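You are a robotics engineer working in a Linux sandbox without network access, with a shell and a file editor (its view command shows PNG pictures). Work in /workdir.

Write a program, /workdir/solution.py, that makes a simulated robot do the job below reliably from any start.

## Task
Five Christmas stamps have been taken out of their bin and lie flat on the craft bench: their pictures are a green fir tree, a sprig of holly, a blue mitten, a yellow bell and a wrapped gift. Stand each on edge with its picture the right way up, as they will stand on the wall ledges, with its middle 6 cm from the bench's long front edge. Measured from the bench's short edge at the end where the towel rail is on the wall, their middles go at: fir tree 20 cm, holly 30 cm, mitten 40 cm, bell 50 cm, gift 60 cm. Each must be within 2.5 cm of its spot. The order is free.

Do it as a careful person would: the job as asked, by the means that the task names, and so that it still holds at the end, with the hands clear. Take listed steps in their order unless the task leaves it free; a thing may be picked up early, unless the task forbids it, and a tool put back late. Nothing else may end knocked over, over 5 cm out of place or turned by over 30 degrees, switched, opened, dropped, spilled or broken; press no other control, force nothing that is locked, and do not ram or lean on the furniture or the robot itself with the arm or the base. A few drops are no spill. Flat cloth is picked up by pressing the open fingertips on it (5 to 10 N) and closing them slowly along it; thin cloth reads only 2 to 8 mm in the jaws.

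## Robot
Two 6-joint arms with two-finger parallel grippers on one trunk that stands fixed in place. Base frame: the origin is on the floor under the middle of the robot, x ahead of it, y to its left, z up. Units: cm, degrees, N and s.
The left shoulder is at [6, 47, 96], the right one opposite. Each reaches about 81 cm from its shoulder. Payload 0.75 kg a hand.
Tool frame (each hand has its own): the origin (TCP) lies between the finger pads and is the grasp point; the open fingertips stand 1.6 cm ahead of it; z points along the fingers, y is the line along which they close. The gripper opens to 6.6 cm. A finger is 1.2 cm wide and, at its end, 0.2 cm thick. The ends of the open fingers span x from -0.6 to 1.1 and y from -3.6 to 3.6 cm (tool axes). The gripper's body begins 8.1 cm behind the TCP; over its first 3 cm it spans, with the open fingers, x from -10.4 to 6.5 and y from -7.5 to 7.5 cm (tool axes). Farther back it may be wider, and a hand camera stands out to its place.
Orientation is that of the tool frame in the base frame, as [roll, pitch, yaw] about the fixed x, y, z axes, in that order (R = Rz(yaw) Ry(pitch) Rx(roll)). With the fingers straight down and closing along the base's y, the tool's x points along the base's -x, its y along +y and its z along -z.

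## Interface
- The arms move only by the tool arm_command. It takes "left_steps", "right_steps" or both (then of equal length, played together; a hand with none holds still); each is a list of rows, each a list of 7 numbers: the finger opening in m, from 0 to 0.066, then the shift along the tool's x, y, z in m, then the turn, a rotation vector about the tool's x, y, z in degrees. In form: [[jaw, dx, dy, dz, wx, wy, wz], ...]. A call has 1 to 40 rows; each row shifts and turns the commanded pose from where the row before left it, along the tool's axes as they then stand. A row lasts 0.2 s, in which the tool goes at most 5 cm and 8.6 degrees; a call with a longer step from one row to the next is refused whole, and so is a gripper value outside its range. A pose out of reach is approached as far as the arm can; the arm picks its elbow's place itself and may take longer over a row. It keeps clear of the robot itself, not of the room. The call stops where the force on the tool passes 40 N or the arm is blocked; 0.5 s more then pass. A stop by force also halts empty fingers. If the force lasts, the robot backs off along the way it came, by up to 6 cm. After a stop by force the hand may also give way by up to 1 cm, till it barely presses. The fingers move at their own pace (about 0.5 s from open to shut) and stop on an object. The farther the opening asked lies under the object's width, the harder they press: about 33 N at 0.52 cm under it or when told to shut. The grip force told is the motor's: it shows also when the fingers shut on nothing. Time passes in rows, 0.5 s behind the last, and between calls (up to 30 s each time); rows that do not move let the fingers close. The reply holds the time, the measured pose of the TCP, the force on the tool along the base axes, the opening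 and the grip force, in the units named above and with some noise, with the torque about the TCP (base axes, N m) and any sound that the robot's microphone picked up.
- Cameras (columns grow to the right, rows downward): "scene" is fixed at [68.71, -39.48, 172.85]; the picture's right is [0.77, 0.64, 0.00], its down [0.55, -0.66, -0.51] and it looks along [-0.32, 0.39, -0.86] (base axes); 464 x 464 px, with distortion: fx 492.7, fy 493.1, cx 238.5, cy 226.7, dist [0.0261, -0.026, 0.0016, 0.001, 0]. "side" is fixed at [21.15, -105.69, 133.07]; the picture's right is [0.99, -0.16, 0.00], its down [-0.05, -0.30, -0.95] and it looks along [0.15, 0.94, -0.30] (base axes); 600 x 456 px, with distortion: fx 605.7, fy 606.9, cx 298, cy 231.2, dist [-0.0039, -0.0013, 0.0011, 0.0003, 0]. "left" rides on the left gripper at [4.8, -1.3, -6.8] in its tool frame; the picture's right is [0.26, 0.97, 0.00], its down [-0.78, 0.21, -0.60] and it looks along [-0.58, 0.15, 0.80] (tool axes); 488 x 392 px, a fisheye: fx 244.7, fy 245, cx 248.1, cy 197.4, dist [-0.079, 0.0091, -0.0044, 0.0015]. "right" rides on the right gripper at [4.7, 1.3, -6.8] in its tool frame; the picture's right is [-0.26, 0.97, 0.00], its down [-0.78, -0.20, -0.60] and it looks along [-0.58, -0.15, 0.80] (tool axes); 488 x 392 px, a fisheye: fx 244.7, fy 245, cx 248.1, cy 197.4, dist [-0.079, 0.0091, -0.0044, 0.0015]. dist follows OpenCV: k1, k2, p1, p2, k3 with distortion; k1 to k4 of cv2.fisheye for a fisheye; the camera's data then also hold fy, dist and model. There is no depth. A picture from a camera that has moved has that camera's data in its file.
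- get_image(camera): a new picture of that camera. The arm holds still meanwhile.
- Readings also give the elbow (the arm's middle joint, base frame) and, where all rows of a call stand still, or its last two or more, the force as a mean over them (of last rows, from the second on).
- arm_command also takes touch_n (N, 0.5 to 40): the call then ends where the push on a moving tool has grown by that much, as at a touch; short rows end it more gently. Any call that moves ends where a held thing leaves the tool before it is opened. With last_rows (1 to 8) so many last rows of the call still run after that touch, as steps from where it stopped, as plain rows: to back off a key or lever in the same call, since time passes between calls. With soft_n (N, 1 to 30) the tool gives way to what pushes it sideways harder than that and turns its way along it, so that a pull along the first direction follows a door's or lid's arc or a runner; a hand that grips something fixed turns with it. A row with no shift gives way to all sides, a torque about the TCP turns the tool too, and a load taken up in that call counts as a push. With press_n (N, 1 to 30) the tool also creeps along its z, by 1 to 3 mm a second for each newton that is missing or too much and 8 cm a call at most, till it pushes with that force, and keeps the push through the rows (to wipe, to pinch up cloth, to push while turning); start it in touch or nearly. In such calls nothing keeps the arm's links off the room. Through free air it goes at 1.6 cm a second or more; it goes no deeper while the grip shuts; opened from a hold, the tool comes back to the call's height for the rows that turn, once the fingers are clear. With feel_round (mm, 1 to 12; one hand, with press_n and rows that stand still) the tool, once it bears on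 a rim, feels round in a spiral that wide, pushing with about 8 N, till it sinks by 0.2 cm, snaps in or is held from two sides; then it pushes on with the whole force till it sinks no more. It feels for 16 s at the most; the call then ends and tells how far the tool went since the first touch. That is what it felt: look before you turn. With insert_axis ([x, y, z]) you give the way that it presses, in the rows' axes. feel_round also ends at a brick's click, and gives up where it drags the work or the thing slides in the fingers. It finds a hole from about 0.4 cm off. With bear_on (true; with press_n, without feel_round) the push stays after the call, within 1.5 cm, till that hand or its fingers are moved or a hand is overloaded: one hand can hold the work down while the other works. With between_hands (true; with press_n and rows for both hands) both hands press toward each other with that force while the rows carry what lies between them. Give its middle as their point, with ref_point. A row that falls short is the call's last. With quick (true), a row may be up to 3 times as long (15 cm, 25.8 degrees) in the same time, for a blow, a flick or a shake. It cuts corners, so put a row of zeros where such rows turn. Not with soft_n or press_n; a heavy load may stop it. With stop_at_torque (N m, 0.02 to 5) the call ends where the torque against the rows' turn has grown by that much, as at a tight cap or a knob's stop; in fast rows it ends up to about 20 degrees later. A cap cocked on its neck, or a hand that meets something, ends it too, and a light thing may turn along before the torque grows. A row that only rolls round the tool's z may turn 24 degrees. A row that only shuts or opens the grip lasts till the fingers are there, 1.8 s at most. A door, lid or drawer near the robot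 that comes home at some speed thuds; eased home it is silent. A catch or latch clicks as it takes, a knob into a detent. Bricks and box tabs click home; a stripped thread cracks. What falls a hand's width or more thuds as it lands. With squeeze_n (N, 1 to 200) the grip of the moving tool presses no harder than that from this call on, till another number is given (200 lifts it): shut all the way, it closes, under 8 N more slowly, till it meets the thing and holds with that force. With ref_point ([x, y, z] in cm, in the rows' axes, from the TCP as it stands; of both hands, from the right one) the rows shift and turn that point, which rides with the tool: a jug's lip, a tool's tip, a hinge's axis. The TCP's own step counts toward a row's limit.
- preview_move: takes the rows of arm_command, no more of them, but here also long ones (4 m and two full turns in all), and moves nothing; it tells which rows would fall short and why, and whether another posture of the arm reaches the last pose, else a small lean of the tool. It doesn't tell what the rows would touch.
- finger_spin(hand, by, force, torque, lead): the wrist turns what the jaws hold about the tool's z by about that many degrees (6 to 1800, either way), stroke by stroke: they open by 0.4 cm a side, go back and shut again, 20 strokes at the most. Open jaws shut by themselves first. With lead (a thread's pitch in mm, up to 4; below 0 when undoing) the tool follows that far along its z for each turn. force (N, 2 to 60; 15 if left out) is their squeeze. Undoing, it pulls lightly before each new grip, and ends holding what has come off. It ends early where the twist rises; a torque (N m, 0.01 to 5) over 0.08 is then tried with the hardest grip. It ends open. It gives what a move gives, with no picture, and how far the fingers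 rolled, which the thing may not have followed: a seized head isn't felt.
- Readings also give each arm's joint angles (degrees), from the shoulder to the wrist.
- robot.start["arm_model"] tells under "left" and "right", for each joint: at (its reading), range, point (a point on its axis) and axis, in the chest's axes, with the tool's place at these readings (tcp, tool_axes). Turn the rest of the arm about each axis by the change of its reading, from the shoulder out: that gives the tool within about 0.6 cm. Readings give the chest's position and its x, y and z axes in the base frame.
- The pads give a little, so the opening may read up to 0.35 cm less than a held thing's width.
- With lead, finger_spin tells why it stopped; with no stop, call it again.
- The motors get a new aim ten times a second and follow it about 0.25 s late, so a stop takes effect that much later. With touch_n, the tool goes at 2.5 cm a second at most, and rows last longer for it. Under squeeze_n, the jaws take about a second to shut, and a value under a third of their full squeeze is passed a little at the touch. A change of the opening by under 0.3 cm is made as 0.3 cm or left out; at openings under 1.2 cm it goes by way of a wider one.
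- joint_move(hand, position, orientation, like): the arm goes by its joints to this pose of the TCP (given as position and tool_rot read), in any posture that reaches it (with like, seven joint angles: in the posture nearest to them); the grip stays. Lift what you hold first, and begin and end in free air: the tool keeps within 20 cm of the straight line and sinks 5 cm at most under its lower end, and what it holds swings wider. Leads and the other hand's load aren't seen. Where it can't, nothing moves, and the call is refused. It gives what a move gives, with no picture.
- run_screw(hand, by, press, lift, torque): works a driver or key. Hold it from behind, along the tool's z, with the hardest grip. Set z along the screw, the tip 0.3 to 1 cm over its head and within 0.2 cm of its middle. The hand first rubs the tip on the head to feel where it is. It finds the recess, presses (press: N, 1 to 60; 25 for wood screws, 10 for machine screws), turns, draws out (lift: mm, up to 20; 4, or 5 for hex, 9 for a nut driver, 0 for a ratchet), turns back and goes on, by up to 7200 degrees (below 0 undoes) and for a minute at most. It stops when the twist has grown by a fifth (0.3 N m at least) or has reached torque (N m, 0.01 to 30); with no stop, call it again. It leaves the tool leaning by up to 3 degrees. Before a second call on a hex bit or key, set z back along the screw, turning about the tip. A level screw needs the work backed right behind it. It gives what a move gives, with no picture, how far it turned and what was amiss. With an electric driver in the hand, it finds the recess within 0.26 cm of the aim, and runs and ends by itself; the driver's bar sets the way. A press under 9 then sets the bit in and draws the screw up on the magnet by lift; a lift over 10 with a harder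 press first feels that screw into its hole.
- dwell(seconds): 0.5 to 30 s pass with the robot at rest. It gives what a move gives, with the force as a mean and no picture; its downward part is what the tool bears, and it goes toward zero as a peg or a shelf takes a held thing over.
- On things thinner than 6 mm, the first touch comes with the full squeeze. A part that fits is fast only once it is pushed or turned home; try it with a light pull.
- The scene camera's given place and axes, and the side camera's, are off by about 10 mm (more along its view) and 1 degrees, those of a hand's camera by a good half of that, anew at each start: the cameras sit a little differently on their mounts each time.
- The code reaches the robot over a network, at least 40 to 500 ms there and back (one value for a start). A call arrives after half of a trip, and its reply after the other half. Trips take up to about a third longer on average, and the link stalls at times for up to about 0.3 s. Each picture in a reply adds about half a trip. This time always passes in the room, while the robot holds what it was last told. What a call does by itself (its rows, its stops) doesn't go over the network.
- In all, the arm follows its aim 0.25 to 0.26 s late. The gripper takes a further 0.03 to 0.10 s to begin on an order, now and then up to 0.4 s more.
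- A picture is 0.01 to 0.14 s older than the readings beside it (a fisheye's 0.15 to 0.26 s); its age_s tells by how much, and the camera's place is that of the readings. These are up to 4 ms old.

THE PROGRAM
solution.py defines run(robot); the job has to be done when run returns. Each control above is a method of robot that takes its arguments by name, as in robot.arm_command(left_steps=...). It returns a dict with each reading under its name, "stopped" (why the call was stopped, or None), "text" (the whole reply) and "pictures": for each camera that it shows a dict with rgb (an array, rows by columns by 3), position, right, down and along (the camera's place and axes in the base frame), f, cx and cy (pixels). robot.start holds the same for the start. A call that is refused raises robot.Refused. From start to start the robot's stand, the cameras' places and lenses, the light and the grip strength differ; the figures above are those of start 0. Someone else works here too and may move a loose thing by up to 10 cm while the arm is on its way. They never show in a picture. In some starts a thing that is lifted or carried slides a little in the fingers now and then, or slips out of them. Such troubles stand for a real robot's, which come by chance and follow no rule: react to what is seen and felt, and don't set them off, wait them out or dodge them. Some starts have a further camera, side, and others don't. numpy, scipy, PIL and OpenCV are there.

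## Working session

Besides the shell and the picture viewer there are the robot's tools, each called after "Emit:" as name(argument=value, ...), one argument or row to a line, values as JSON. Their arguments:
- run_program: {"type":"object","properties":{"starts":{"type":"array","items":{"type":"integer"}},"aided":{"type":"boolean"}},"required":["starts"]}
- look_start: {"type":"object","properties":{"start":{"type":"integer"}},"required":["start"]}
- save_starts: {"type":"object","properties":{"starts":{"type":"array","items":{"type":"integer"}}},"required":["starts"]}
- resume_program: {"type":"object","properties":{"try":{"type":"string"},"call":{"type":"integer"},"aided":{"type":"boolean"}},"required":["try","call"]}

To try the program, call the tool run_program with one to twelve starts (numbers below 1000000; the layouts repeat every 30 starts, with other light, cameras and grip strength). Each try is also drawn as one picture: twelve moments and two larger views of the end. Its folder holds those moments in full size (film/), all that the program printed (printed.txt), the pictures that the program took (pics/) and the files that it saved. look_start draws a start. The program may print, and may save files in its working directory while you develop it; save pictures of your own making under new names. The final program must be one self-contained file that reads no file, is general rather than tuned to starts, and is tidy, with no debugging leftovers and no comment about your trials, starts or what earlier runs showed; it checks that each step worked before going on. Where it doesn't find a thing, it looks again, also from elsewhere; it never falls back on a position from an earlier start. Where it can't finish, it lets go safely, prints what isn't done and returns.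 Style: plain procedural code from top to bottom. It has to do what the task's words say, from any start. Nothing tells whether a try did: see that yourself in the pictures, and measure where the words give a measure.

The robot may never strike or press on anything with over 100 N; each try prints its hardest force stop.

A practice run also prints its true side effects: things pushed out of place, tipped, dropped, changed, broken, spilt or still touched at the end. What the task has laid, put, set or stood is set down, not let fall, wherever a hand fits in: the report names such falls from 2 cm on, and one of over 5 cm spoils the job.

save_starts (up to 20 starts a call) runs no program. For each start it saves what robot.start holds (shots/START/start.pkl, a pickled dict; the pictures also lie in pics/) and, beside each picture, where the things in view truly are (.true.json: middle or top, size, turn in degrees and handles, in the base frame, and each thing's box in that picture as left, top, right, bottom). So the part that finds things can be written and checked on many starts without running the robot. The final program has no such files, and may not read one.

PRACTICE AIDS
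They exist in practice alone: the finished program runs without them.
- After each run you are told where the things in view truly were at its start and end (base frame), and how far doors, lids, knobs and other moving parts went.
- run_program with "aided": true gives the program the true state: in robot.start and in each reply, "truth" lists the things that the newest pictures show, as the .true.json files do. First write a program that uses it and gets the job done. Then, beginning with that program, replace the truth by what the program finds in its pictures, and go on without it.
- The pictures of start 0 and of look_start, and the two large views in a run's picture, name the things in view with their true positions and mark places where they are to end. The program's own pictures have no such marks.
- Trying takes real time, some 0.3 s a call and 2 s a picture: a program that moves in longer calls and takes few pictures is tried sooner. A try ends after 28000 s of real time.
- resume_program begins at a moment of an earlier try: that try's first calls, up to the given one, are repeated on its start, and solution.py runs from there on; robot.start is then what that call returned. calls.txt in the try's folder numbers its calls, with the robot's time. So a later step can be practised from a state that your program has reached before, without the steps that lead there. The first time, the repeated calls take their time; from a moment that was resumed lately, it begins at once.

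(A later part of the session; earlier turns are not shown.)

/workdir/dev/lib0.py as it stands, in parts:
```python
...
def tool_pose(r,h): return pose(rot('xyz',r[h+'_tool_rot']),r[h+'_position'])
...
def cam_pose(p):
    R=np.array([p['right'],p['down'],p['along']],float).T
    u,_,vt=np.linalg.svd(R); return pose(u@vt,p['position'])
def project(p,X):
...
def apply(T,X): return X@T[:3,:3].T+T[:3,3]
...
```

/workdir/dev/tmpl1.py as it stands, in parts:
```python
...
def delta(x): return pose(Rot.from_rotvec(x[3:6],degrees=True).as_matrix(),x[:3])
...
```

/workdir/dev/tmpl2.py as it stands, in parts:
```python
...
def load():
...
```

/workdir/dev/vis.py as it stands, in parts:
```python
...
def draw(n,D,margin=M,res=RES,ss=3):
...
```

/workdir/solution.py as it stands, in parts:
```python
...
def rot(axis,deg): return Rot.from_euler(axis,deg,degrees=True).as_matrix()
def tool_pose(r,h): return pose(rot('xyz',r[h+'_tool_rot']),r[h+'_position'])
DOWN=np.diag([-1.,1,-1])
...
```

View /workdir/view/a.png

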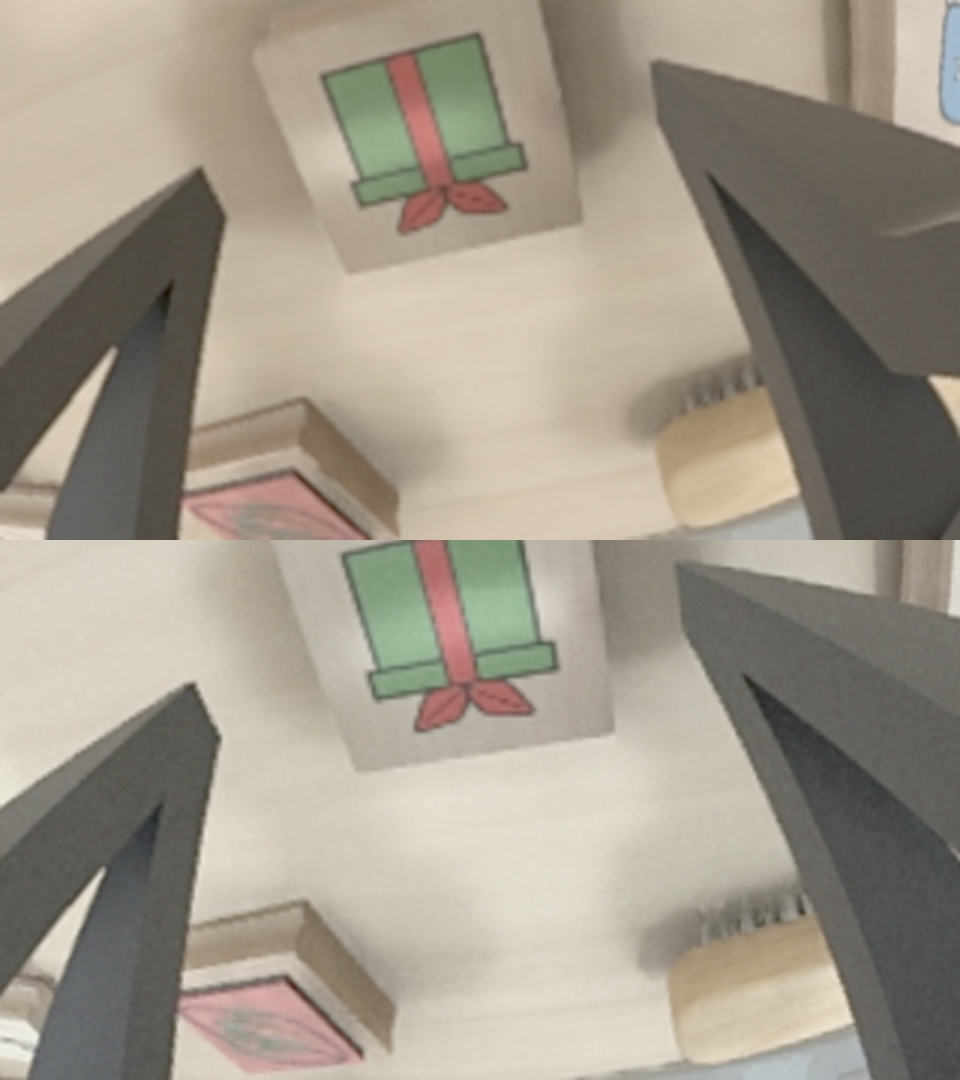

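```bash
cd /workdir && cat > dev/finger.py <<'E'
import sys; sys.path.insert(0,'/workdir/dev')
from vis import *
np.set_printoptions(precision=2,suppress=True,linewidth=200,sign=' ',floatmode='fixed')
def sdt(pics):
    g=np.max([cv2.GaussianBlur(p['rgb'].astype(np.float32).mean(-1),(0,0),.7) for p in pics],0)
    roi=g[110:300,110:410]; th=.5*(np.percentile(roi,12)+np.percentile(roi,65))
    dark=(g<th).astype(np.uint8)
    return cv2.distanceTransform(1-dark,cv2.DIST_L2,5)-cv2.distanceTransform(dark,cv2.DIST_L2,5)+dark-.5,g
def outline(m):
    a,b,c,d,e,f,y0=m; out=[]
    for s in(-1,1):
        P=np.array([[d,s*(y0+e),-1.5],[a,s*(y0+f),1.6],[a,s*y0,1.6],[b,s*y0,1.6],[c,s*y0,-3]])
        for i,j,n in((0,1,12),(2,3,6),(3,4,14)): out.append(P[i]+(P[j]-P[i])*((np.arange(n)+.5)/n)[:,None])
    return np.vstack(out)
def res(p,S,Ttc,x,m):
    uv=project(p,apply(np.linalg.inv(Ttc@delta(x)),outline(m)))
    return map_coordinates(S,[uv[:,1],uv[:,0]],order=1,mode='nearest')
SIG=np.array([.4,.4,.8,.6,.6,.6])
sets=[]
for s in range(40):
    st=pickle.load(open(f'shots/{s}/start.pkl','rb'))
    for h in('left','right'):
        p=st['pictures'][h]; Ttc=np.linalg.inv(tool_pose(st,h))@cam_pose(p)
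        if abs(st[h+'_position'][1])<45: sets.append((s,h,p,*sdt([p]),Ttc))
m=np.array([.85,-.35,-1.3,1.7,1.2,.2,3.3]); X=[np.zeros(6) for _ in sets]
for it in range(6):
    good=[]
    for i,(s,h,p,S,g,Ttc) in enumerate(sets):
        best=None
        for x0 in ([X[i]] if it>1 else [X[i]]+[np.r_[a,b,c,0,0,0] for a,b,c in((.5,0,0),(-.5,0,0),(0,.5,0),(0,-.5,0),(0,0,1),(0,0,-1))]):
            r=least_squares(lambda x:np.r_[res(p,S,Ttc,x,m),x/SIG],x0,loss='soft_l1',diff_step=None,x_scale=SIG)
            if best is None or r.cost<best.cost: best=r
        X[i]=best.x; good.append(np.mean(np.abs(best.fun[:-6])))
    ok=[i for i in range(len(sets)) if good[i]<max(np.median(good)*1.3,.5)]
    def full(z):
        mm=np.r_[z[:6],3.3]; return np.concatenate([np.r_[res(*sets[i][2:4],sets[i][5],z[6+6*k:12+6*k],mm),z[6+6*k:12+6*k]/SIG] for k,i in enumerate(ok)])
    from scipy.sparse import lil_matrix
    sp=lil_matrix((70*len(ok),6+6*len(ok))); sp[:,:6]=1
    for k in range(len(ok)): sp[70*k:70*k+70,6+6*k:12+6*k]=1
    r=least_squares(full,np.r_[m[:6],np.concatenate([X[i] for i in ok])],loss='soft_l1',jac_sparsity=sp,max_nfev=30)
    m=np.r_[r.x[:6],3.3]
    for k,i in enumerate(ok): X[i]=r.x[6+6*k:12+6*k]
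    A=np.array([X[i] for i in ok]); print(it,len(ok),len(sets),np.median(good),m,A.mean(0),A.std(0))
ims=[]
for i in np.argsort(good)[[0,20,45,-1]]:
    s,h,p,S,g,Ttc=sets[i]; im=cv2.resize(p['rgb'],None,fx=2,fy=2); print(s,h,good[i],X[i])
    for u in project(p,apply(np.linalg.inv(Ttc@delta(X[i])),outline(m))): cv2.circle(im,tuple(np.round(u*2+.5).astype(int)),1,(255,0,0),-1)
    ims.append(im[200:650,130:850])
cv2.imwrite('view/a.png',np.vstack([np.hstack(ims[:2]),np.hstack(ims[2:])])[...,::-1])
E
time python3 dev/finger.py
```

```text
0 70 73 1.468520023914607 [ 0.73 -0.21 -1.05  1.47  1.32  0.36  3.30] [-0.02  0.10  0.06  0.47  0.13  0.12] [ 0.36  0.32  0.72  0.62  1.56  0.44]
1 64 73 0.436202254924865 [ 0.73 -0.20 -1.04  1.48  1.31  0.36  3.30] [-0.02  0.12  0.08  0.44  0.23  0.12] [ 0.37  0.31  0.73  0.53  1.76  0.47]
2 64 73 0.41971259779529646 [ 0.73 -0.20 -1.03  1.48  1.29  0.36  3.30] [-0.02  0.13  0.06  0.43  0.23  0.13] [ 0.38  0.31  0.74  0.54  1.82  0.48]
3 62 73 0.4030495796287141 [ 0.73 -0.20 -1.03  1.49  1.27  0.37  3.30] [-0.03  0.14  0.04  0.43  0.29  0.14] [ 0.37  0.31  0.75  0.57  1.84  0.49]
4 60 73 0.3799603905354161 [ 0.73 -0.20 -1.03  1.49  1.27  0.37  3.30] [-0.04  0.14  0.04  0.44  0.30  0.14] [ 0.38  0.31  0.75  0.58  1.89  0.49]
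5 64 73 0.3703199415012932 [ 0.73 -0.20 -1.02  1.49  1.27  0.37  3.30] [-0.05  0.13  0.02  0.47  0.36  0.13] [ 0.38  0.31  0.73  0.59  1.90  0.49]
30 right 0.2250304216522636 [ 0.03  0.90 -0.72 -0.04  2.18  0.07]
22 left 0.3217553927656809 [ 0.00  0.68 -0.41  0.20 -1.71 -0.41]
33 right 0.4134801504369534 [-0.34 -0.11 -0.04  1.70  2.42  0.42]
26 left 1.2584121155668981 [ 0.23  0.31  0.96  0.22 -1.47 -0.65]
real	0m32.402s
user	0m31.165s
sys	0m0.383s
```

View /workdir/view/a.png

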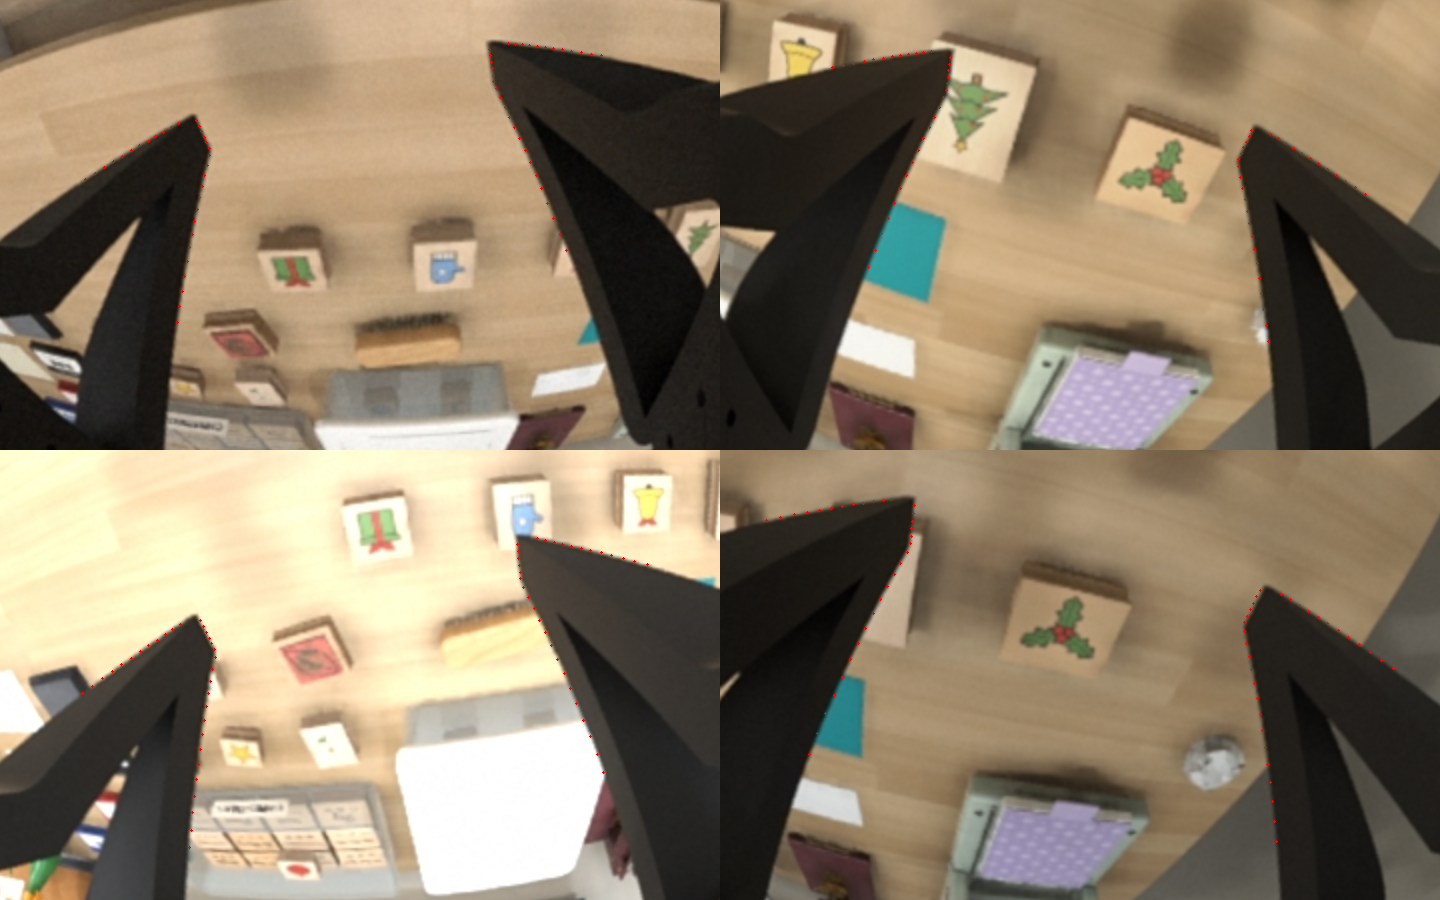

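```bash
cd /workdir && sed -i 's/a,b,c,d,e,f,y0=m; out=\[\]/a,b,c,d,e,f,g,y0=m; out=[]/; s/\[c,s\*y0,-3\]/[c,s*(y0+g),-3]/; s/m=np.array(\[.85,-.35,-1.3,1.7,1.2,.2,3.3\])/m=np.array([.75,-.2,-1.05,1.5,1.3,.36,0,3.3])/; s/mm=np.r_\[z\[:6\],3.3\]/mm=np.r_[z[:7],3.3]/; s/z\[6+6\*k:12+6\*k\]/z[7+6*k:13+6*k]/g; s/6+6\*len(ok))); sp\[:,:6\]=1/7+6*len(ok))); sp[:,:7]=1/; s/sp\[70\*k:70\*k+70,6+6\*k:12+6\*k\]/sp[70*k:70*k+70,7+6*k:13+6*k]/; s/np.r_\[m\[:6\],np.conc/np.r_[m[:7],np.conc/; s/m=np.r_\[r.x\[:6\],3.3\]/m=np.r_[r.x[:7],3.3]/; s/X\[i\]=r.x\[6+6\*k:12+6\*k\]/X[i]=r.x[7+6*k:13+6*k]/; s/max_nfev=30/max_nfev=80,x_scale="jac"/' dev/finger.py && python3 dev/finger.py
```

```text
0 54 73 0.4736152023615432 [ 0.76 -0.16 -1.17  1.50  1.32  0.37  0.10  3.30] [-0.02  0.12  0.06  0.19  0.35  0.14] [ 0.36  0.32  0.73  0.48  1.29  0.47]
1 58 73 0.3634159790854028 [ 0.76 -0.16 -1.17  1.50  1.32  0.37  0.10  3.30] [-0.02  0.11 -0.05  0.25  0.24  0.13] [ 0.36  0.32  0.73  0.40  1.49  0.49]
2 61 73 0.3522138885455206 [ 0.76 -0.16 -1.17  1.50  1.32  0.37  0.10  3.30] [-0.03  0.10 -0.01  0.25  0.33  0.14] [ 0.36  0.31  0.75  0.45  1.51  0.48]
3 61 73 0.35181050142273307 [ 0.76 -0.16 -1.17  1.50  1.32  0.37  0.10  3.30] [-0.04  0.09 -0.00  0.24  0.41  0.15] [ 0.35  0.31  0.75  0.45  1.47  0.48]
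4 62 73 0.35011460195528343 [ 0.76 -0.16 -1.17  1.50  1.32  0.37  0.10  3.30] [-0.04  0.08 -0.02  0.26  0.38  0.14] [ 0.35  0.31  0.75  0.47  1.52  0.48]
5 62 73 0.34957717074576067 [ 0.76 -0.16 -1.17  1.50  1.32  0.37  0.10  3.30] [-0.04  0.08 -0.02  0.27  0.38  0.14] [ 0.35  0.31  0.75  0.47  1.52  0.48]
34 right 0.22069506919797277 [-0.35 -0.08 -0.39  0.52  1.70  0.06]
6 right 0.3068451662402367 [-0.52 -0.18 -0.92  0.69  1.18 -0.32]
15 right 0.38095702714235813 [-0.43 -0.25 -0.27  0.21  1.71  0.39]
26 left 1.248794035287574 [ 0.17  0.23  0.92 -0.19 -1.12 -0.69]
```

```bash
cd /workdir && sed -i 's/SIG=np.array(\[.4,.4,.8,.6,.6,.6\])/SIG=np.array([.4,.4,.8,.03,.03,.4])/; s/    return cv2.distanceTransform(1-dark,cv2.DIST_L2,5)-cv2.distanceTransform(dark,cv2.DIST_L2,5)+dark-.5,g/    return cv2.GaussianBlur(cv2.distanceTransform(1-dark,cv2.DIST_L2,5)-cv2.distanceTransform(dark,cv2.DIST_L2,5)+dark-.5,(0,0),1).astype(float),g/; s/m=np.array(\[.75,-.2,-1.05,1.5,1.3,.36,0,3.3\])/m=np.array([.76,-.16,-1.3,1.5,1.3,.36,.2,3.3])/' dev/finger.py && python3 dev/finger.py
```

```text
0 57 73 0.5108324310764176 [ 0.82 -0.14 -1.73  1.50  1.38  0.21  0.40  3.30] [ 0.02  0.03 -0.09  0.00  0.00  0.09] [ 0.35  0.33  0.72  0.00  0.00  0.40]
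1 60 73 0.30406202360946244 [ 0.83 -0.13 -1.72  1.51  1.38  0.20  0.40  3.30] [ 0.02  0.02 -0.08  0.00  0.00  0.08] [ 0.34  0.34  0.73  0.00  0.00  0.41]
2 61 73 0.30524341666162885 [ 0.83 -0.13 -1.72  1.51  1.38  0.20  0.40  3.30] [ 0.02  0.02 -0.09  0.00  0.00  0.08] [ 0.35  0.34  0.73  0.00  0.00  0.42]
3 61 73 0.30636910743066376 [ 0.83 -0.13 -1.72  1.51  1.38  0.20  0.40  3.30] [ 0.02  0.02 -0.09  0.00  0.00  0.08] [ 0.35  0.34  0.73  0.00  0.00  0.42]
4 61 73 0.30636906101654854 [ 0.83 -0.13 -1.72  1.51  1.38  0.20  0.40  3.30] [ 0.02  0.02 -0.09  0.00  0.00  0.08] [ 0.35  0.34  0.73  0.00  0.00  0.42]
5 61 73 0.30636905386780117 [ 0.83 -0.13 -1.72  1.51  1.38  0.20  0.40  3.30] [ 0.02  0.02 -0.09  0.00  0.00  0.08] [ 0.35  0.34  0.73  0.00  0.00  0.42]
39 right 0.14970659869474165 [ 0.01  0.23  0.12 -0.00  0.00  0.05]
22 left 0.24876634889463972 [-0.34  0.60 -0.46 -0.00  0.00 -0.11]
32 right 0.3376948390115141 [ 0.06 -0.30  0.26 -0.00 -0.00  0.40]
26 left 1.1929725350317055 [-0.02  0.22  0.95 -0.00 -0.00 -0.41]
```

```bash
cd /workdir && python3 - <<'E'
import pickle,numpy as np
D=pickle.load(open('dev/draw.pkl','rb'))
for n,v in D.items():
    print(n)
    for k,c,P in v: print('  ',(k,c,' '.join('%g,%g'%(round(x,1)+0,round(y,1)+0) for x,y in P)))
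E
```

```text
fir
   ('half', 'brown', '0,-17 2.3,-17 2.3,-23.2 0,-23.2')
   ('half', 'green', '0,-3.2 18.2,-17.6 7.2,-16 0,-17.9')
   ('half', 'green', '0,7.2 14.3,-7.4 5.7,-6 0,-8')
   ('half', 'green', '0,17.2 9.8,2.7 3.9,4.1 0,2.1')
   ('dots', 'red', '-3.5,5.9 -4.6,-3.5 4.5,-1.9 -6.9,-12 8,-13.2')
   ('half', 'yellow', '0,24.6 1.2,21.6 4.4,21.4 1.9,19.4 2.7,16.3 0,18')
holly
   ('half', 'green', '0,0.3 5.4,-5.2 3.3,-8.4 7,-11.7 3.4,-15.1 5,-18.9 0,-23.1')
   ('pair', 'green', '0.5,1.3 1.9,7.6 5.9,7.3 6.8,12.1 11.5,10.7 14,13.9 20.1,11.8 18.9,5.6 14.8,5 13.8,0.1 9.2,1.6 7.4,-1.8')
   ('line', 'ink', '0,-0.7 0,-20.5')
   ('line', 'ink', '-18.1,10.5 0,0.6 18.1,10.5')
   ('discs', 'red', '-2.8,-1 2.8,-1 0,3.6')
mitten
   ('whole', 'blue', '-6.9,-9.4 -7.5,-3.8 -8.5,-1.7 -13.3,1.6 -14.2,3.4 -13.3,5.4 -11.4,6.2 -8.5,3.8 -7.2,3.4 -6.4,4.8 -6,12.2 -4.8,15.1 -1.9,17.3 1.4,18 4.7,17.3 7.9,15.1 9.3,12.2 10,6 9.9,-1.8 9.5,-7.6 8.6,-9.4')
   ('whole', 'white', '-7.3,-9.5 9.1,-9.5 9.1,-16.8 -7.3,-16.8')
   ('line', 'ink', '-6.2,-16.8 -6.2,-9.5 -3.9,-9.5 -3.9,-16.8 -1.6,-16.8 -1.6,-9.5 0.5,-9.5 0.5,-16.8 2.8,-16.8 2.8,-9.5 5,-9.5 5,-16.8 7.2,-16.8 7.2,-9.5')
   ('thin', 'white', '1.8,9.6 2.9,6.5 6.1,7.1 4,4.6 6.1,2.1 2.9,2.7 1.8,-0.4 0.7,2.7 -2.5,2.1 -0.5,4.6 -2.5,7.1 0.7,6.5')
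bell
   ('discs', 'ink', '0,-14.2')
   ('pair', 'red', '0,15.2 1.7,18.1 3.9,19.5 10,18.8 6.7,14.9 4,13.4')
   ('half', 'yellow', '0,13.7 3.3,13.4 6.2,11.7 7.9,8.8 8.5,4.6 9,-0.8 10,-4.6 11.3,-6.3 15.4,-9.8 16,-11.2 15.2,-12.5 11,-13.2 0,-13.5')
   ('line', 'ink', '-10.8,-6.3 -5.6,-7.2 0,-7.7 5.6,-7.2 10.8,-6.3')
gift
   ('pair', 'red', '0.1,9.8 0.5,12.9 2.6,15.8 9.6,16.9 7.3,11.7 5.4,9.6')
   ('half', 'green', '0,4.4 12.9,4.4 12.9,-16.5 0,-16.5')
   ('half', 'green', '0,9.4 14.7,9.4 14.7,4.4 0,4.4')
   ('half', 'red', '0,9.4 2.4,9.4 2.4,-16.5 0,-16.5')
```

```bash
cd /workdir && cat > dev/p1_base.py <<'E'
"""Stand five Christmas stamps on edge in a row along the craft bench's front edge.

The hands first look over the bench; that calibrates arms and cameras and finds the bench's
corner. Each stamp is then gripped by its sides with the hand leaning inward, tipped upright in the
air and set down with the hand leaning outward. Where no single grip reaches both poses, the stamp
is put down in between and gripped anew. Every grip and every placement is checked by camera.

Units are cm and degrees; poses are 4x4 matrices in the base frame.
Stamp frame: origin in the block's middle, x to the picture's right, y up in it, z out of it.
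Bench frame: origin on the front corner at the towel rail's end (the robot's left), x toward the
back of the bench, y to the left, z up.
"""
import functools
import itertools

import cv2
import numpy as np
from scipy.ndimage import map_coordinates, maximum_filter1d
from scipy.optimize import least_squares
from scipy.spatial.transform import Rotation

# ------------------------------------------------------------------------------------ the job

SPOT_FROM_END = {"fir": 20.0, "holly": 30.0, "mitten": 40.0, "bell": 50.0, "gift": 60.0}
SPOT_FROM_FRONT = 6.0
SPOT_TOLERANCE = 1.5
YAW_TOLERANCE = 10.0
UPRIGHT = np.array([[0.0, 0.0, -1.0], [-1.0, 0.0, 0.0], [0.0, 1.0, 0.0]])

# ------------------------------------------------------------------------------------ the stamps

SIZES = {"fir": (5.6, 7.2, 2.4), "holly": (5.8, 5.4, 2.4), "mitten": (4.4, 5.4, 2.4),
         "bell": (4.8, 5.0, 2.4), "gift": (4.6, 4.8, 2.4)}
COLOURS = {"wood": (205, 175, 140), "ink": (40, 34, 28), "green": (88, 132, 72),
           "red": (180, 58, 48), "yellow": (214, 170, 58), "blue": (108, 145, 180),
           "white": (225, 220, 205), "brown": (140, 100, 62)}

# Shapes as (kind, colour, points in mm). A "half" is completed by its mirror image, a "pair" is
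# drawn a second time mirrored.
DRAWINGS = {
    "fir": [
        ("half", "brown", "0,-17 2.3,-17 2.3,-23.2 0,-23.2"),
        ("half", "green", "0,-3.2 18.2,-17.6 7.2,-16 0,-17.9"),
        ("half", "green", "0,7.2 14.3,-7.4 5.7,-6 0,-8"),
        ("half", "green", "0,17.2 9.8,2.7 3.9,4.1 0,2.1"),
        ("dots", "red", "-3.5,5.9 -4.6,-3.5 4.5,-1.9 -6.9,-12 8,-13.2"),
        ("half", "yellow", "0,24.6 1.2,21.6 4.4,21.4 1.9,19.4 2.7,16.3 0,18")],
    "holly": [
        ("half", "green", "0,0.3 5.4,-5.2 3.3,-8.4 7,-11.7 3.4,-15.1 5,-18.9 0,-23.1"),
        ("pair", "green", "0.5,1.3 1.9,7.6 5.9,7.3 6.8,12.1 11.5,10.7 14,13.9 20.1,11.8 "
                          "18.9,5.6 14.8,5 13.8,0.1 9.2,1.6 7.4,-1.8"),
        ("line", "ink", "0,-0.7 0,-20.5"),
        ("line", "ink", "-18.1,10.5 0,0.6 18.1,10.5"),
        ("discs", "red", "-2.8,-1 2.8,-1 0,3.6")],
    "mitten": [
        ("whole", "blue", "-6.9,-9.4 -7.5,-3.8 -8.5,-1.7 -13.3,1.6 -14.2,3.4 -13.3,5.4 -11.4,6.2 "
                          "-8.5,3.8 -7.2,3.4 -6.4,4.8 -6,12.2 -4.8,15.1 -1.9,17.3 1.4,18 4.7,17.3 "
                          "7.9,15.1 9.3,12.2 10,6 9.9,-1.8 9.5,-7.6 8.6,-9.4"),
        ("whole", "white", "-7.3,-9.5 9.1,-9.5 9.1,-16.8 -7.3,-16.8"),
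        ("line", "ink", "-6.2,-16.8 -6.2,-9.5 -3.9,-9.5 -3.9,-16.8 -1.6,-16.8 -1.6,-9.5 0.5,-9.5 "
                        "0.5,-16.8 2.8,-16.8 2.8,-9.5 5,-9.5 5,-16.8 7.2,-16.8 7.2,-9.5"),
        ("fine", "white", "1.8,9.6 2.9,6.5 6.1,7.1 4,4.6 6.1,2.1 2.9,2.7 1.8,-0.4 0.7,2.7 "
                          "-2.5,2.1 -0.5,4.6 -2.5,7.1 0.7,6.5")],
    "bell": [
        ("discs", "ink", "0,-14.2"),
        ("pair", "red", "0,15.2 1.7,18.1 3.9,19.5 10,18.8 6.7,14.9 4,13.4"),
        ("half", "yellow", "0,13.7 3.3,13.4 6.2,11.7 7.9,8.8 8.5,4.6 9,-0.8 10,-4.6 11.3,-6.3 "
                           "15.4,-9.8 16,-11.2 15.2,-12.5 11,-13.2 0,-13.5"),
        ("line", "ink", "-10.8,-6.3 -5.6,-7.2 0,-7.7 5.6,-7.2 10.8,-6.3")],
    "gift": [
        ("pair", "red", "0.1,9.8 0.5,12.9 2.6,15.8 9.6,16.9 7.3,11.7 5.4,9.6"),
        ("half", "green", "0,4.4 12.9,4.4 12.9,-16.5 0,-16.5"),
        ("half", "green", "0,9.4 14.7,9.4 14.7,4.4 0,4.4"),
        ("half", "red", "0,9.4 2.4,9.4 2.4,-16.5 0,-16.5")],
}
TEXEL = 0.025      # cm per pixel of a drawn face
SEARCH_CELL = 0.15  # cm per pixel while searching
GOOD_MATCH = 0.82

# Other things lie farther back on the bench. From each depth on, the hand stays above that height.
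KEEP_OUT = ((25.0, 3.7), (30.0, 5.0), (40.0, 14.0))

# ------------------------------------------------------------------------------------ the robot

UPPER_ARM = np.array([5.955, 0.0, 30.0])
FOREARM = 30.0
HAND = 19.97
MAX_REACH = 58.5    # shoulder to wrist, short of a straight elbow
OPEN = 6.6
PADS = np.array([0.35, 0.0, 1.1])   # where the fingers bear on what they hold, tool frame
FINGERS_DOWN = np.diag([-1.0, 1.0, -1.0])

# Friction makes each joint trail its aim: aim minus angle while it turns up, and down.
LAG_UP = np.array([0.15, -0.2, 0.1, 0.15, 0.22, 0.2])
LAG_DOWN = np.array([-0.15, -2.1, -0.8, -0.2, -0.25, -0.1])

# Edges (from, to) that bound one finger, y counted from its tip's inner face, and the hand's body.
FINGER_EDGES = (((-0.3, 0.0, 1.6), (-2.3, 0.5, -4.5)), ((1.0, 0.0, 1.6), (2.6, 0.5, -4.5)),
                ((-0.3, 0.3, 1.6), (-2.0, 2.8, -4.5)), ((1.0, 0.3, 1.6), (2.4, 2.8, -4.5)))
BODY_EDGES = (((3.2, -7.5, -8.1), (3.2, 7.5, -8.1)), ((-3.2, -7.5, -8.1), (-3.2, 7.5, -8.1)),
              ((3.5, -7.5, -11.5), (3.5, 7.5, -11.5)), ((5.7, -2.5, -6.2), (5.7, 2.5, -6.2)),
              ((6.5, -2.5, -8.1), (6.5, 2.5, -8.1)), ((-10.4, -2.3, -9.6), (-10.4, 2.3, -9.6)),
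              ((-11.2, -2.3, -11.8), (-11.2, 2.3, -11.8)), ((-7.0, -2.3, -9.8), (-7.0, 2.3, -9.8)))
# Edges of an open finger that the hand's camera sees against the bench, tool frame.
FINGER_OUTLINE = (((1.51, 4.68, -1.5), (0.83, 3.5, 1.6)), ((0.83, 3.3, 1.6), (-0.13, 3.3, 1.6)),
                  ((-0.13, 3.3, 1.6), (-1.72, 3.7, -3.0)))


# ------------------------------------------------------------------------------------ geometry

def pose(rotation=np.eye(3), position=(0.0, 0.0, 0.0)):
    """Make a pose, or a stack of poses."""
    rotation, position = np.asarray(rotation), np.asarray(position)
    out = np.zeros(np.broadcast_shapes(rotation.shape[:-2], position.shape[:-1]) + (4, 4))
    out[..., :3, :3], out[..., :3, 3], out[..., 3, 3] = rotation, position, 1.0
    return out


def turn(axis, degrees):
    """Rotation about "x", "y" or "z" by one angle or an array of them."""
    angle = np.radians(degrees)
    i, j, k = {"x": (1, 2, 0), "y": (2, 0, 1), "z": (0, 1, 2)}[axis]
    out = np.zeros(np.shape(angle) + (3, 3))
    out[..., i, i] = out[..., j, j] = np.cos(angle)
    out[..., j, i], out[..., i, j], out[..., k, k] = np.sin(angle), -np.sin(angle), 1.0
    return out


def nudge(six):
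    """Pose from a shift and a rotation vector."""
    return pose(Rotation.from_rotvec(np.radians(six[3:])).as_matrix(), six[:3])


def inverse(poses):
    back = np.swapaxes(poses[..., :3, :3], -1, -2)
    return pose(back, -(back @ poses[..., :3, 3:])[..., 0])


def apply(frame, points):
    return points @ frame[:3, :3].T + frame[:3, 3]


def raised(poses, height):
    out = poses.copy()
    out[..., 2, 3] += height
    return out


def gap(first, second):
    """Distance and angle between two poses."""
    step = inverse(first) @ second
    return np.linalg.norm(step[:3, 3]), np.degrees(Rotation.from_matrix(step[:3, :3]).magnitude())


def between(first, second, count):
    """Evenly spaced poses after the first one, up to and including the second."""
    spin = Rotation.from_matrix(first[:3, :3].T @ second[:3, :3]).as_rotvec()
    share = np.arange(1, count + 1)[:, None] / count
    return pose(first[:3, :3] @ Rotation.from_rotvec(share * spin).as_matrix(),
                first[:3, 3] + share * (second[:3, 3] - first[:3, 3]))


def along_edges(edges, spacing):
    """Points along line segments, their ends included."""
    return np.vstack([np.linspace(a, b, int(np.ceil(np.linalg.norm(np.subtract(a, b)) / spacing)) + 1)
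                      for a, b in edges])


def both_sides(points):
    return np.vstack([points, points * (1, -1, 1)])


def finger_points(opening):
    return both_sides(along_edges(FINGER_EDGES, 2.2) + (0.0, opening / 2, 0.0))


def stamp_points(name):
    """Corners of a stamp and the middles of its edges and faces, in its own frame."""
    return np.array(list(itertools.product((-0.5, 0.0, 0.5), repeat=3))) * SIZES[name]


def half_height(name, rotations):
    """How far a stamp turned like this reaches above and below its middle."""
    return np.abs(rotations[..., 2, :3]) @ SIZES[name] / 2


def resting(name, rotations, places, level):
    """Poses of a stamp that rests on the bench with its middle over the given places."""
    poses = pose(rotations, np.concatenate([places[..., :2], 0 * places[..., :1]], -1))
    return raised(poses, level + half_height(name, poses))


def squared_up(rotation):
    """The nearest rotation in which a stamp rests flush on one of its faces."""
    axis = np.argmax(np.abs(rotation[2]))
    up = rotation[:, axis] * np.sign(rotation[2, axis])
    return Rotation.align_vectors([(0, 0, 1)], [up])[0].as_matrix() @ rotation


def rest_rotations(yaws):
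    """A stamp on each of its six faces, picture up first, turned by each of the yaws."""
    rolls = (0, 90, 180, 270)
    faces = [turn("z", -90), turn("z", -90) @ turn("x", 180)] + [UPRIGHT @ turn("z", r) for r in rolls]
    return np.array([turn("z", yaws) @ face for face in faces])


def goal_pose(world, name):
    spot = (SPOT_FROM_FRONT, -SPOT_FROM_END[name], SIZES[name][1] / 2)
    return world["bench"] @ pose(UPRIGHT, spot)


def is_placed(world, name):
    if name not in world["stamps"]:
        return False
    distance, angle = gap(world["stamps"][name], goal_pose(world, name))
    return distance < SPOT_TOLERANCE and angle < YAW_TOLERANCE


# ------------------------------------------------------------------------------------ the arms

def forward(arm, joints):
    """Tool pose that the motors report at these six joint angles."""
    q = np.moveaxis(np.asarray(joints), -1, 0)
    upper = turn("z", q[0]) @ turn("y", q[1])
    fore = upper @ turn("y", q[2])
    tool = fore @ turn("z", q[3]) @ turn("y", q[4]) @ turn("z", q[5])
    return pose(tool, arm["shoulder"] + upper @ UPPER_ARM + FOREARM * fore[..., 2] + HAND * tool[..., 2])


def wrist_offset(arm, poses):
    return poses[..., :3, 3] - HAND * poses[..., :3, 2] - arm["shoulder"]


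def backward(arm, poses):
    """Joint angles, elbow up, for reported tool poses; beyond reach the elbow is straight."""
    wrist = wrist_offset(arm, poses)
    x, y, z = np.moveaxis(wrist, -1, 0)
    upper, crook = np.linalg.norm(UPPER_ARM), np.arctan2(UPPER_ARM[0], UPPER_ARM[2])
    cosine = ((wrist ** 2).sum(-1) - upper ** 2 - FOREARM ** 2) / (2 * upper * FOREARM)
    bend = np.arccos(np.clip(cosine, -1, 1))
    lean = np.arctan2(np.hypot(x, y), z) - np.arctan2(FOREARM * np.sin(bend), upper + FOREARM * np.cos(bend))
    arm_angles = np.degrees([np.arctan2(y, x), lean - crook, bend + crook])
    fore = turn("z", arm_angles[0]) @ turn("y", arm_angles[1] + arm_angles[2])
    w = np.swapaxes(fore, -1, -2) @ poses[..., :3, :3]
    wrist_angles = np.degrees([np.arctan2(w[..., 1, 2], w[..., 0, 2]),
                               np.arccos(np.clip(w[..., 2, 2], -1, 1)),
                               np.arctan2(w[..., 2, 1], -w[..., 2, 0])])
    return np.stack([*arm_angles, *wrist_angles], -1)


def tool_at(arm, joints):
    """Calibrated pose of the tool at these joint readings."""
    return forward(arm, joints + arm["errors"][:6]) @ nudge(arm["errors"][6:])


def joints_for(arm, poses):
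    """Joint readings at which the tool truly has these poses."""
    return backward(arm, poses @ inverse(nudge(arm["errors"][6:]))) - arm["errors"][:6]


def tool_now(arm):
    return tool_at(arm, arm["joints"])


def strain(arm, poses):
    """How awkward tool poses are for an arm; infinite where it cannot take them and lift off."""
    q = joints_for(arm, poses)
    reach = np.linalg.norm(wrist_offset(arm, raised(forward(arm, q), 3.0)), axis=-1)
    possible = ((reach < MAX_REACH) & (reach > 15) & (np.abs(q[..., 0]) < 130) & (q[..., 1] < 62)
                & (np.abs(q[..., 3]) < 140) & (q[..., 4] > 15) & (q[..., 4] < 118) & (np.abs(q[..., 5]) < 165))
    cost = (0.4 * (q[..., 3] / 100) ** 2 + 0.4 * (q[..., 5] / 100) ** 2
            + 0.03 * np.maximum(reach - 53, 0) ** 2 + 0.03 * np.maximum(35 - q[..., 4], 0))
    return np.where(possible, cost, np.inf)


def reported_tool(reading, hand):
    rotation = Rotation.from_euler("xyz", reading[hand + "_tool_rot"], degrees=True).as_matrix()
    return pose(rotation, reading[hand + "_position"])


def reported_camera(picture):
    axes = np.transpose([picture["right"], picture["down"], picture["along"]])
    return pose(Rotation.from_matrix(axes).as_matrix(), picture["position"])


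def new_arm(start, hand):
    """What is known about one arm: its calibration, its last readings and its aim."""
    tool = reported_tool(start, hand)
    mount = inverse(tool) @ reported_camera(start["pictures"][hand])
    arm = {"hand": hand, "side": 1 if hand == "left" else -1, "jaw": OPEN, "width": OPEN,
           "shoulder": np.add(start["chest position"], start["arm_model"][hand]["point"][1]),
           "given_mount": mount, "mount": mount, "errors": np.zeros(12)}
    arm["joints"] = backward(arm, tool)
    arm["aim"] = arm["joints"] + (LAG_UP + LAG_DOWN) / 2
    return arm
E
cat > dev/p2_vision.py <<'E'


# ------------------------------------------------------------------------------------ pictures

def project(view, points):
    """Pixels of points given in the camera's frame."""
    x, y, z = np.moveaxis(points, -1, 0)
    d = view["dist"]
    if view["model"] == "fisheye":
        radius = np.hypot(x, y) + 1e-9
        angle = np.minimum(np.arctan2(radius, z), 1.6)
        scale = angle * np.polyval([d[3], d[2], d[1], d[0], 1], angle ** 2) / radius
        u, v = x * scale, y * scale
    else:
        a, b = (np.clip(c / np.maximum(z, 1e-3), -1, 1) for c in (x, y))
        r2 = a * a + b * b
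        scale = np.polyval([d[4], d[1], d[0], 1], r2)
        u = a * scale + 2 * d[2] * a * b + d[3] * (r2 + 2 * a * a)
        v = b * scale + 2 * d[3] * a * b + d[2] * (r2 + 2 * b * b)
    return np.stack([view["f"] * u + view["cx"], view["fy"] * v + view["cy"]], -1)


def pixel_rays(view):
    """Direction of every pixel in the camera's frame."""
    rows, columns = np.indices(view["rgb"].shape[:2], float)
    matrix = np.array([[view["f"], 0, view["cx"]], [0, view["fy"], view["cy"]], [0, 0, 1]])
    undistort = cv2.fisheye.undistortPoints if view["model"] == "fisheye" else cv2.undistortPoints
    flat = undistort(np.dstack([columns, rows]).reshape(-1, 1, 2), matrix, np.array(view["dist"], float))
    return np.dstack([flat.reshape(*rows.shape, 2), np.ones_like(rows)])


def fixed_view(picture):
    """A picture with its camera's pose, its pixels' rays and a mask of its usable pixels."""
    view = dict(picture, pose=reported_camera(picture), usable=np.ones(picture["rgb"].shape[:2], np.uint8))
    view["rays"] = pixel_rays(view)
    return view


def mask_fingers(view, arm):
    """Leave the fingers and the dark rim of the fisheye out of a hand's view."""
    rows, columns = np.indices(view["rgb"].shape[:2])
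    usable = (np.hypot(columns - view["cx"], rows - view["cy"]) < 0.96 * view["f"]).astype(np.uint8)
    for finger in np.split(finger_points(arm["width"]), 2):
        pixels = project(view, apply(inverse(arm["mount"]), finger))
        cv2.fillConvexPoly(usable, cv2.convexHull(np.round(pixels).astype(np.int32)), 0)
    view["usable"] = usable


def look(robot, arm):
    """Take a picture with a hand's camera, placed by the arm's calibration."""
    view = fixed_view(robot.get_image(camera=arm["hand"])["pictures"][arm["hand"]])
    arm["joints"] = backward(arm, view["pose"] @ inverse(arm["given_mount"]))
    view.update(hand=arm["hand"], joints=arm["joints"], pose=tool_now(arm) @ arm["mount"])
    mask_fingers(view, arm)
    return view


def unwarp(view, plane, reach, cell):
    """The picture laid onto a plane within reach (x, y) of its origin, and where that is usable."""
    x, y = (np.arange(-int(r / cell), int(r / cell) + 1) * cell for r in reach)
    grid = np.dstack([*np.meshgrid(x, -y), np.zeros((len(y), len(x)))])
    pixels = project(view, apply(inverse(view["pose"]) @ plane, grid)).astype(np.float32)
    return (cv2.remap(view["rgb"], pixels, None, cv2.INTER_LINEAR, borderMode=cv2.BORDER_REPLICATE),
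            cv2.remap(view["usable"], pixels, None, cv2.INTER_NEAREST), grid)


def blur(image, sigma):
    return cv2.GaussianBlur(image.astype(np.float32), (0, 0), sigma)


def log_colour(image, sigma):
    """Smoothed logarithm of the colours, in which light and colour cast are mere offsets."""
    return np.log(blur(image, sigma) + 12)


# ------------------------------------------------------------------------------------ finding stamps

@functools.cache
def drawn_face(name):
    """The picture side of a stamp as an image."""
    fine = 3
    scale = fine / TEXEL / 10
    columns, rows = (round(size / TEXEL) for size in SIZES[name][:2])
    image = np.full((rows * fine, columns * fine, 3), COLOURS["wood"], np.uint8)
    bold, thin, ink = round(0.9 * scale), round(0.4 * scale), COLOURS["ink"]
    for kind, colour, text in DRAWINGS[name]:
        points = np.array([pair.split(",") for pair in text.split()], float)
        mirrored = points[::-1] * (-1, 1)
        for shape in {"half": [np.vstack([points, mirrored])], "pair": [points, mirrored]}.get(kind, [points]):
            pixels = np.round(shape * (scale, -scale) + (np.array(image.shape[1::-1]) - 1) / 2).astype(np.int32)
            if kind == "line":
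                cv2.polylines(image, [pixels], False, ink, thin)
            elif kind == "dots":
                for centre in pixels.tolist():
                    cv2.circle(image, centre, round(1.3 * scale), COLOURS[colour], -1)
            elif kind == "discs":
                for centre in pixels.tolist():
                    cv2.circle(image, centre, round(3 * scale), COLOURS[colour], -1)
                    cv2.circle(image, centre, round(3 * scale), ink, bold)
            else:
                cv2.fillPoly(image, [pixels], COLOURS[colour])
                cv2.polylines(image, [pixels], True, ink, thin if kind == "fine" else bold)
    return cv2.resize(image, (columns, rows), interpolation=cv2.INTER_AREA)


def face_of(name, stamp):
    """Frame in the middle of a stamp's picture side."""
    return stamp @ pose(position=(0, 0, SIZES[name][2] / 2))


def facing(name, stamps, cameras):
    """Cosine of the angle under which cameras see a stamp's picture."""
    face = face_of(name, stamps)
    sight = cameras[..., :3, 3] - face[..., :3, 3]
    return (sight * face[..., :3, 2]).sum(-1) / np.linalg.norm(sight, axis=-1)


def contrast(image):
    """Brightness and two colour differences, each against its surroundings."""
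    red, green, blue = np.moveaxis(log_colour(image, 0.8), -1, 0)
    channels = np.dstack([0.2 * (red + green + blue), red - green, green - blue])
    return channels - blur(channels, 6)


@functools.cache
def search_pattern(name):
    small = cv2.resize(drawn_face(name), None, fx=TEXEL / SEARCH_CELL, fy=TEXEL / SEARCH_CELL,
                       interpolation=cv2.INTER_AREA)
    return contrast(small)[2:-2, 2:-2].copy()


def search_face(view, name, guess, radius):
    """Slide a stamp's picture over its guessed plane; give the best score and the pose there."""
    face = face_of(name, guess)
    image, usable, grid = unwarp(view, face, np.array(SIZES[name][:2]) / 2 + radius, SEARCH_CELL)
    pattern = search_pattern(name)
    scores = cv2.matchTemplate(contrast(image), pattern, cv2.TM_CCOEFF_NORMED)
    top, left = (np.array(pattern.shape[:2]) - 1) // 2
    scores *= usable[top:top + scores.shape[0], left:left + scores.shape[1]]
    row, column = np.unravel_index(np.argmax(scores), scores.shape)
    return scores[row, column], guess @ pose(position=grid[row + top, column + left])


def compare_face(view, name, stamp, sigma):
    """Match a stamp's drawn face to the picture: the score, the misfit and its slopes by the pose."""
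    half = np.array(SIZES[name][:2]) / 2
    face = inverse(view["pose"]) @ face_of(name, stamp)
    rim = project(view, apply(face, np.array(list(itertools.product((-1, 0, 1), (-1, 0, 1), (0,)))) * (*half, 0)))
    left, top = np.maximum(rim.min(0).astype(int) - 4, 0)
    right, bottom = np.minimum(rim.max(0).astype(int) + 5, view["usable"].shape[::-1])
    if min(right - left, bottom - top) < 12:
        return None
    window = np.s_[top:bottom, left:right]
    camera = inverse(face)
    rays = view["rays"][window] @ camera[:3, :3].T
    points = camera[:3, 3] + rays * (camera[2, 3] / np.maximum(-rays[..., 2:], 1e-3))
    pixel = np.linalg.norm(face[:3, 3]) / view["f"]
    inside = (np.abs(points[..., :2]) < half - 0.15 - sigma * pixel).all(-1)
    mask = inside & (view["usable"][window] > 0)
    if mask.sum() < max(60, 0.6 * inside.sum()):
        return None
    texels = ((points[..., :2] * (1, -1) + half) / TEXEL - 0.5).astype(np.float32)
    drawn = cv2.remap(blur(drawn_face(name), 0.6 * pixel / TEXEL), texels, None, cv2.INTER_LINEAR,
                      borderMode=cv2.BORDER_REPLICATE)
    drawn = log_colour(drawn, sigma)
    down, across = np.gradient(drawn, axis=(0, 1))
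    here = project(view, apply(face, points))
    layers = [log_colour(view["rgb"][window], sigma), drawn]
    for step in np.eye(6) * 0.01:
        flow = (project(view, apply(face @ nudge(step), points)) - here) / 0.01
        layers.append(-across * flow[..., :1] - down * flow[..., 1:])
    layers = np.dstack(layers)
    shade = max(3 * sigma, 0.35 / pixel)
    layers = layers - blur(layers * mask[..., None], shade) / (blur(mask, shade)[..., None] + 1e-4)
    seen, drawn, *slopes = np.moveaxis(layers[mask].reshape(-1, 8, 3), 1, 0)
    gain = np.clip((seen * drawn).sum(0) / (drawn ** 2).sum(0), 0.5, 1.6)
    score = (seen * drawn).sum() / np.sqrt((seen ** 2).sum() * (drawn ** 2).sum() + 1e-9)
    return score, (seen / gain - drawn).ravel(), np.reshape(slopes, (6, -1))


def fit_face(view, name, stamp, tilts):
    """Refine a stamp's pose on its picture; unless it tilts, it only turns about the vertical."""
    to_face = face_of(name, np.eye(4))
    spins = np.ones(3, bool) if tilts else np.abs(stamp[2, :3]) > 0.7
    for sigma in (2.5, 2.5, 1.6, 1.6, 1.0, 1.0, 1.0, 1.0):
        match = compare_face(view, name, stamp, sigma)
        if match is None:
            return 0.0, stamp
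        score, misfit, slopes = match
        damping = np.r_[np.ones(3), np.where(spins, 0.05, 1e9)] * (0.2 if sigma > 2 else 0.003)
        step = np.linalg.solve(slopes @ slopes.T + np.diag(damping), slopes @ misfit)
        stamp = stamp @ to_face @ nudge(step) @ inverse(to_face)
    return score, stamp


def at_height(view, name, stamp, height):
    """Slide a stamp along the line of sight to its picture until its middle is at that height."""
    sight = face_of(name, stamp)[:3, 3] - view["pose"][:3, 3]
    return pose(position=sight * (height - stamp[2, 3]) / min(sight[2], -1.0)) @ stamp


def find_stamp(view, name, guesses, radius, tilts=False):
    """The pose of a stamp within radius of one of the guessed poses, or None if it is not seen."""
    hits = [(*search_face(view, name, guess, radius), guess[2, 3])
            for guess in guesses if facing(name, guess, view["pose"]) > 0.2]
    hits.sort(key=lambda hit: -hit[0])
    best_score, best = GOOD_MATCH, None
    for rough_score, stamp, height in hits[:5]:
        if rough_score > max(0.4, hits[0][0] - 0.2):
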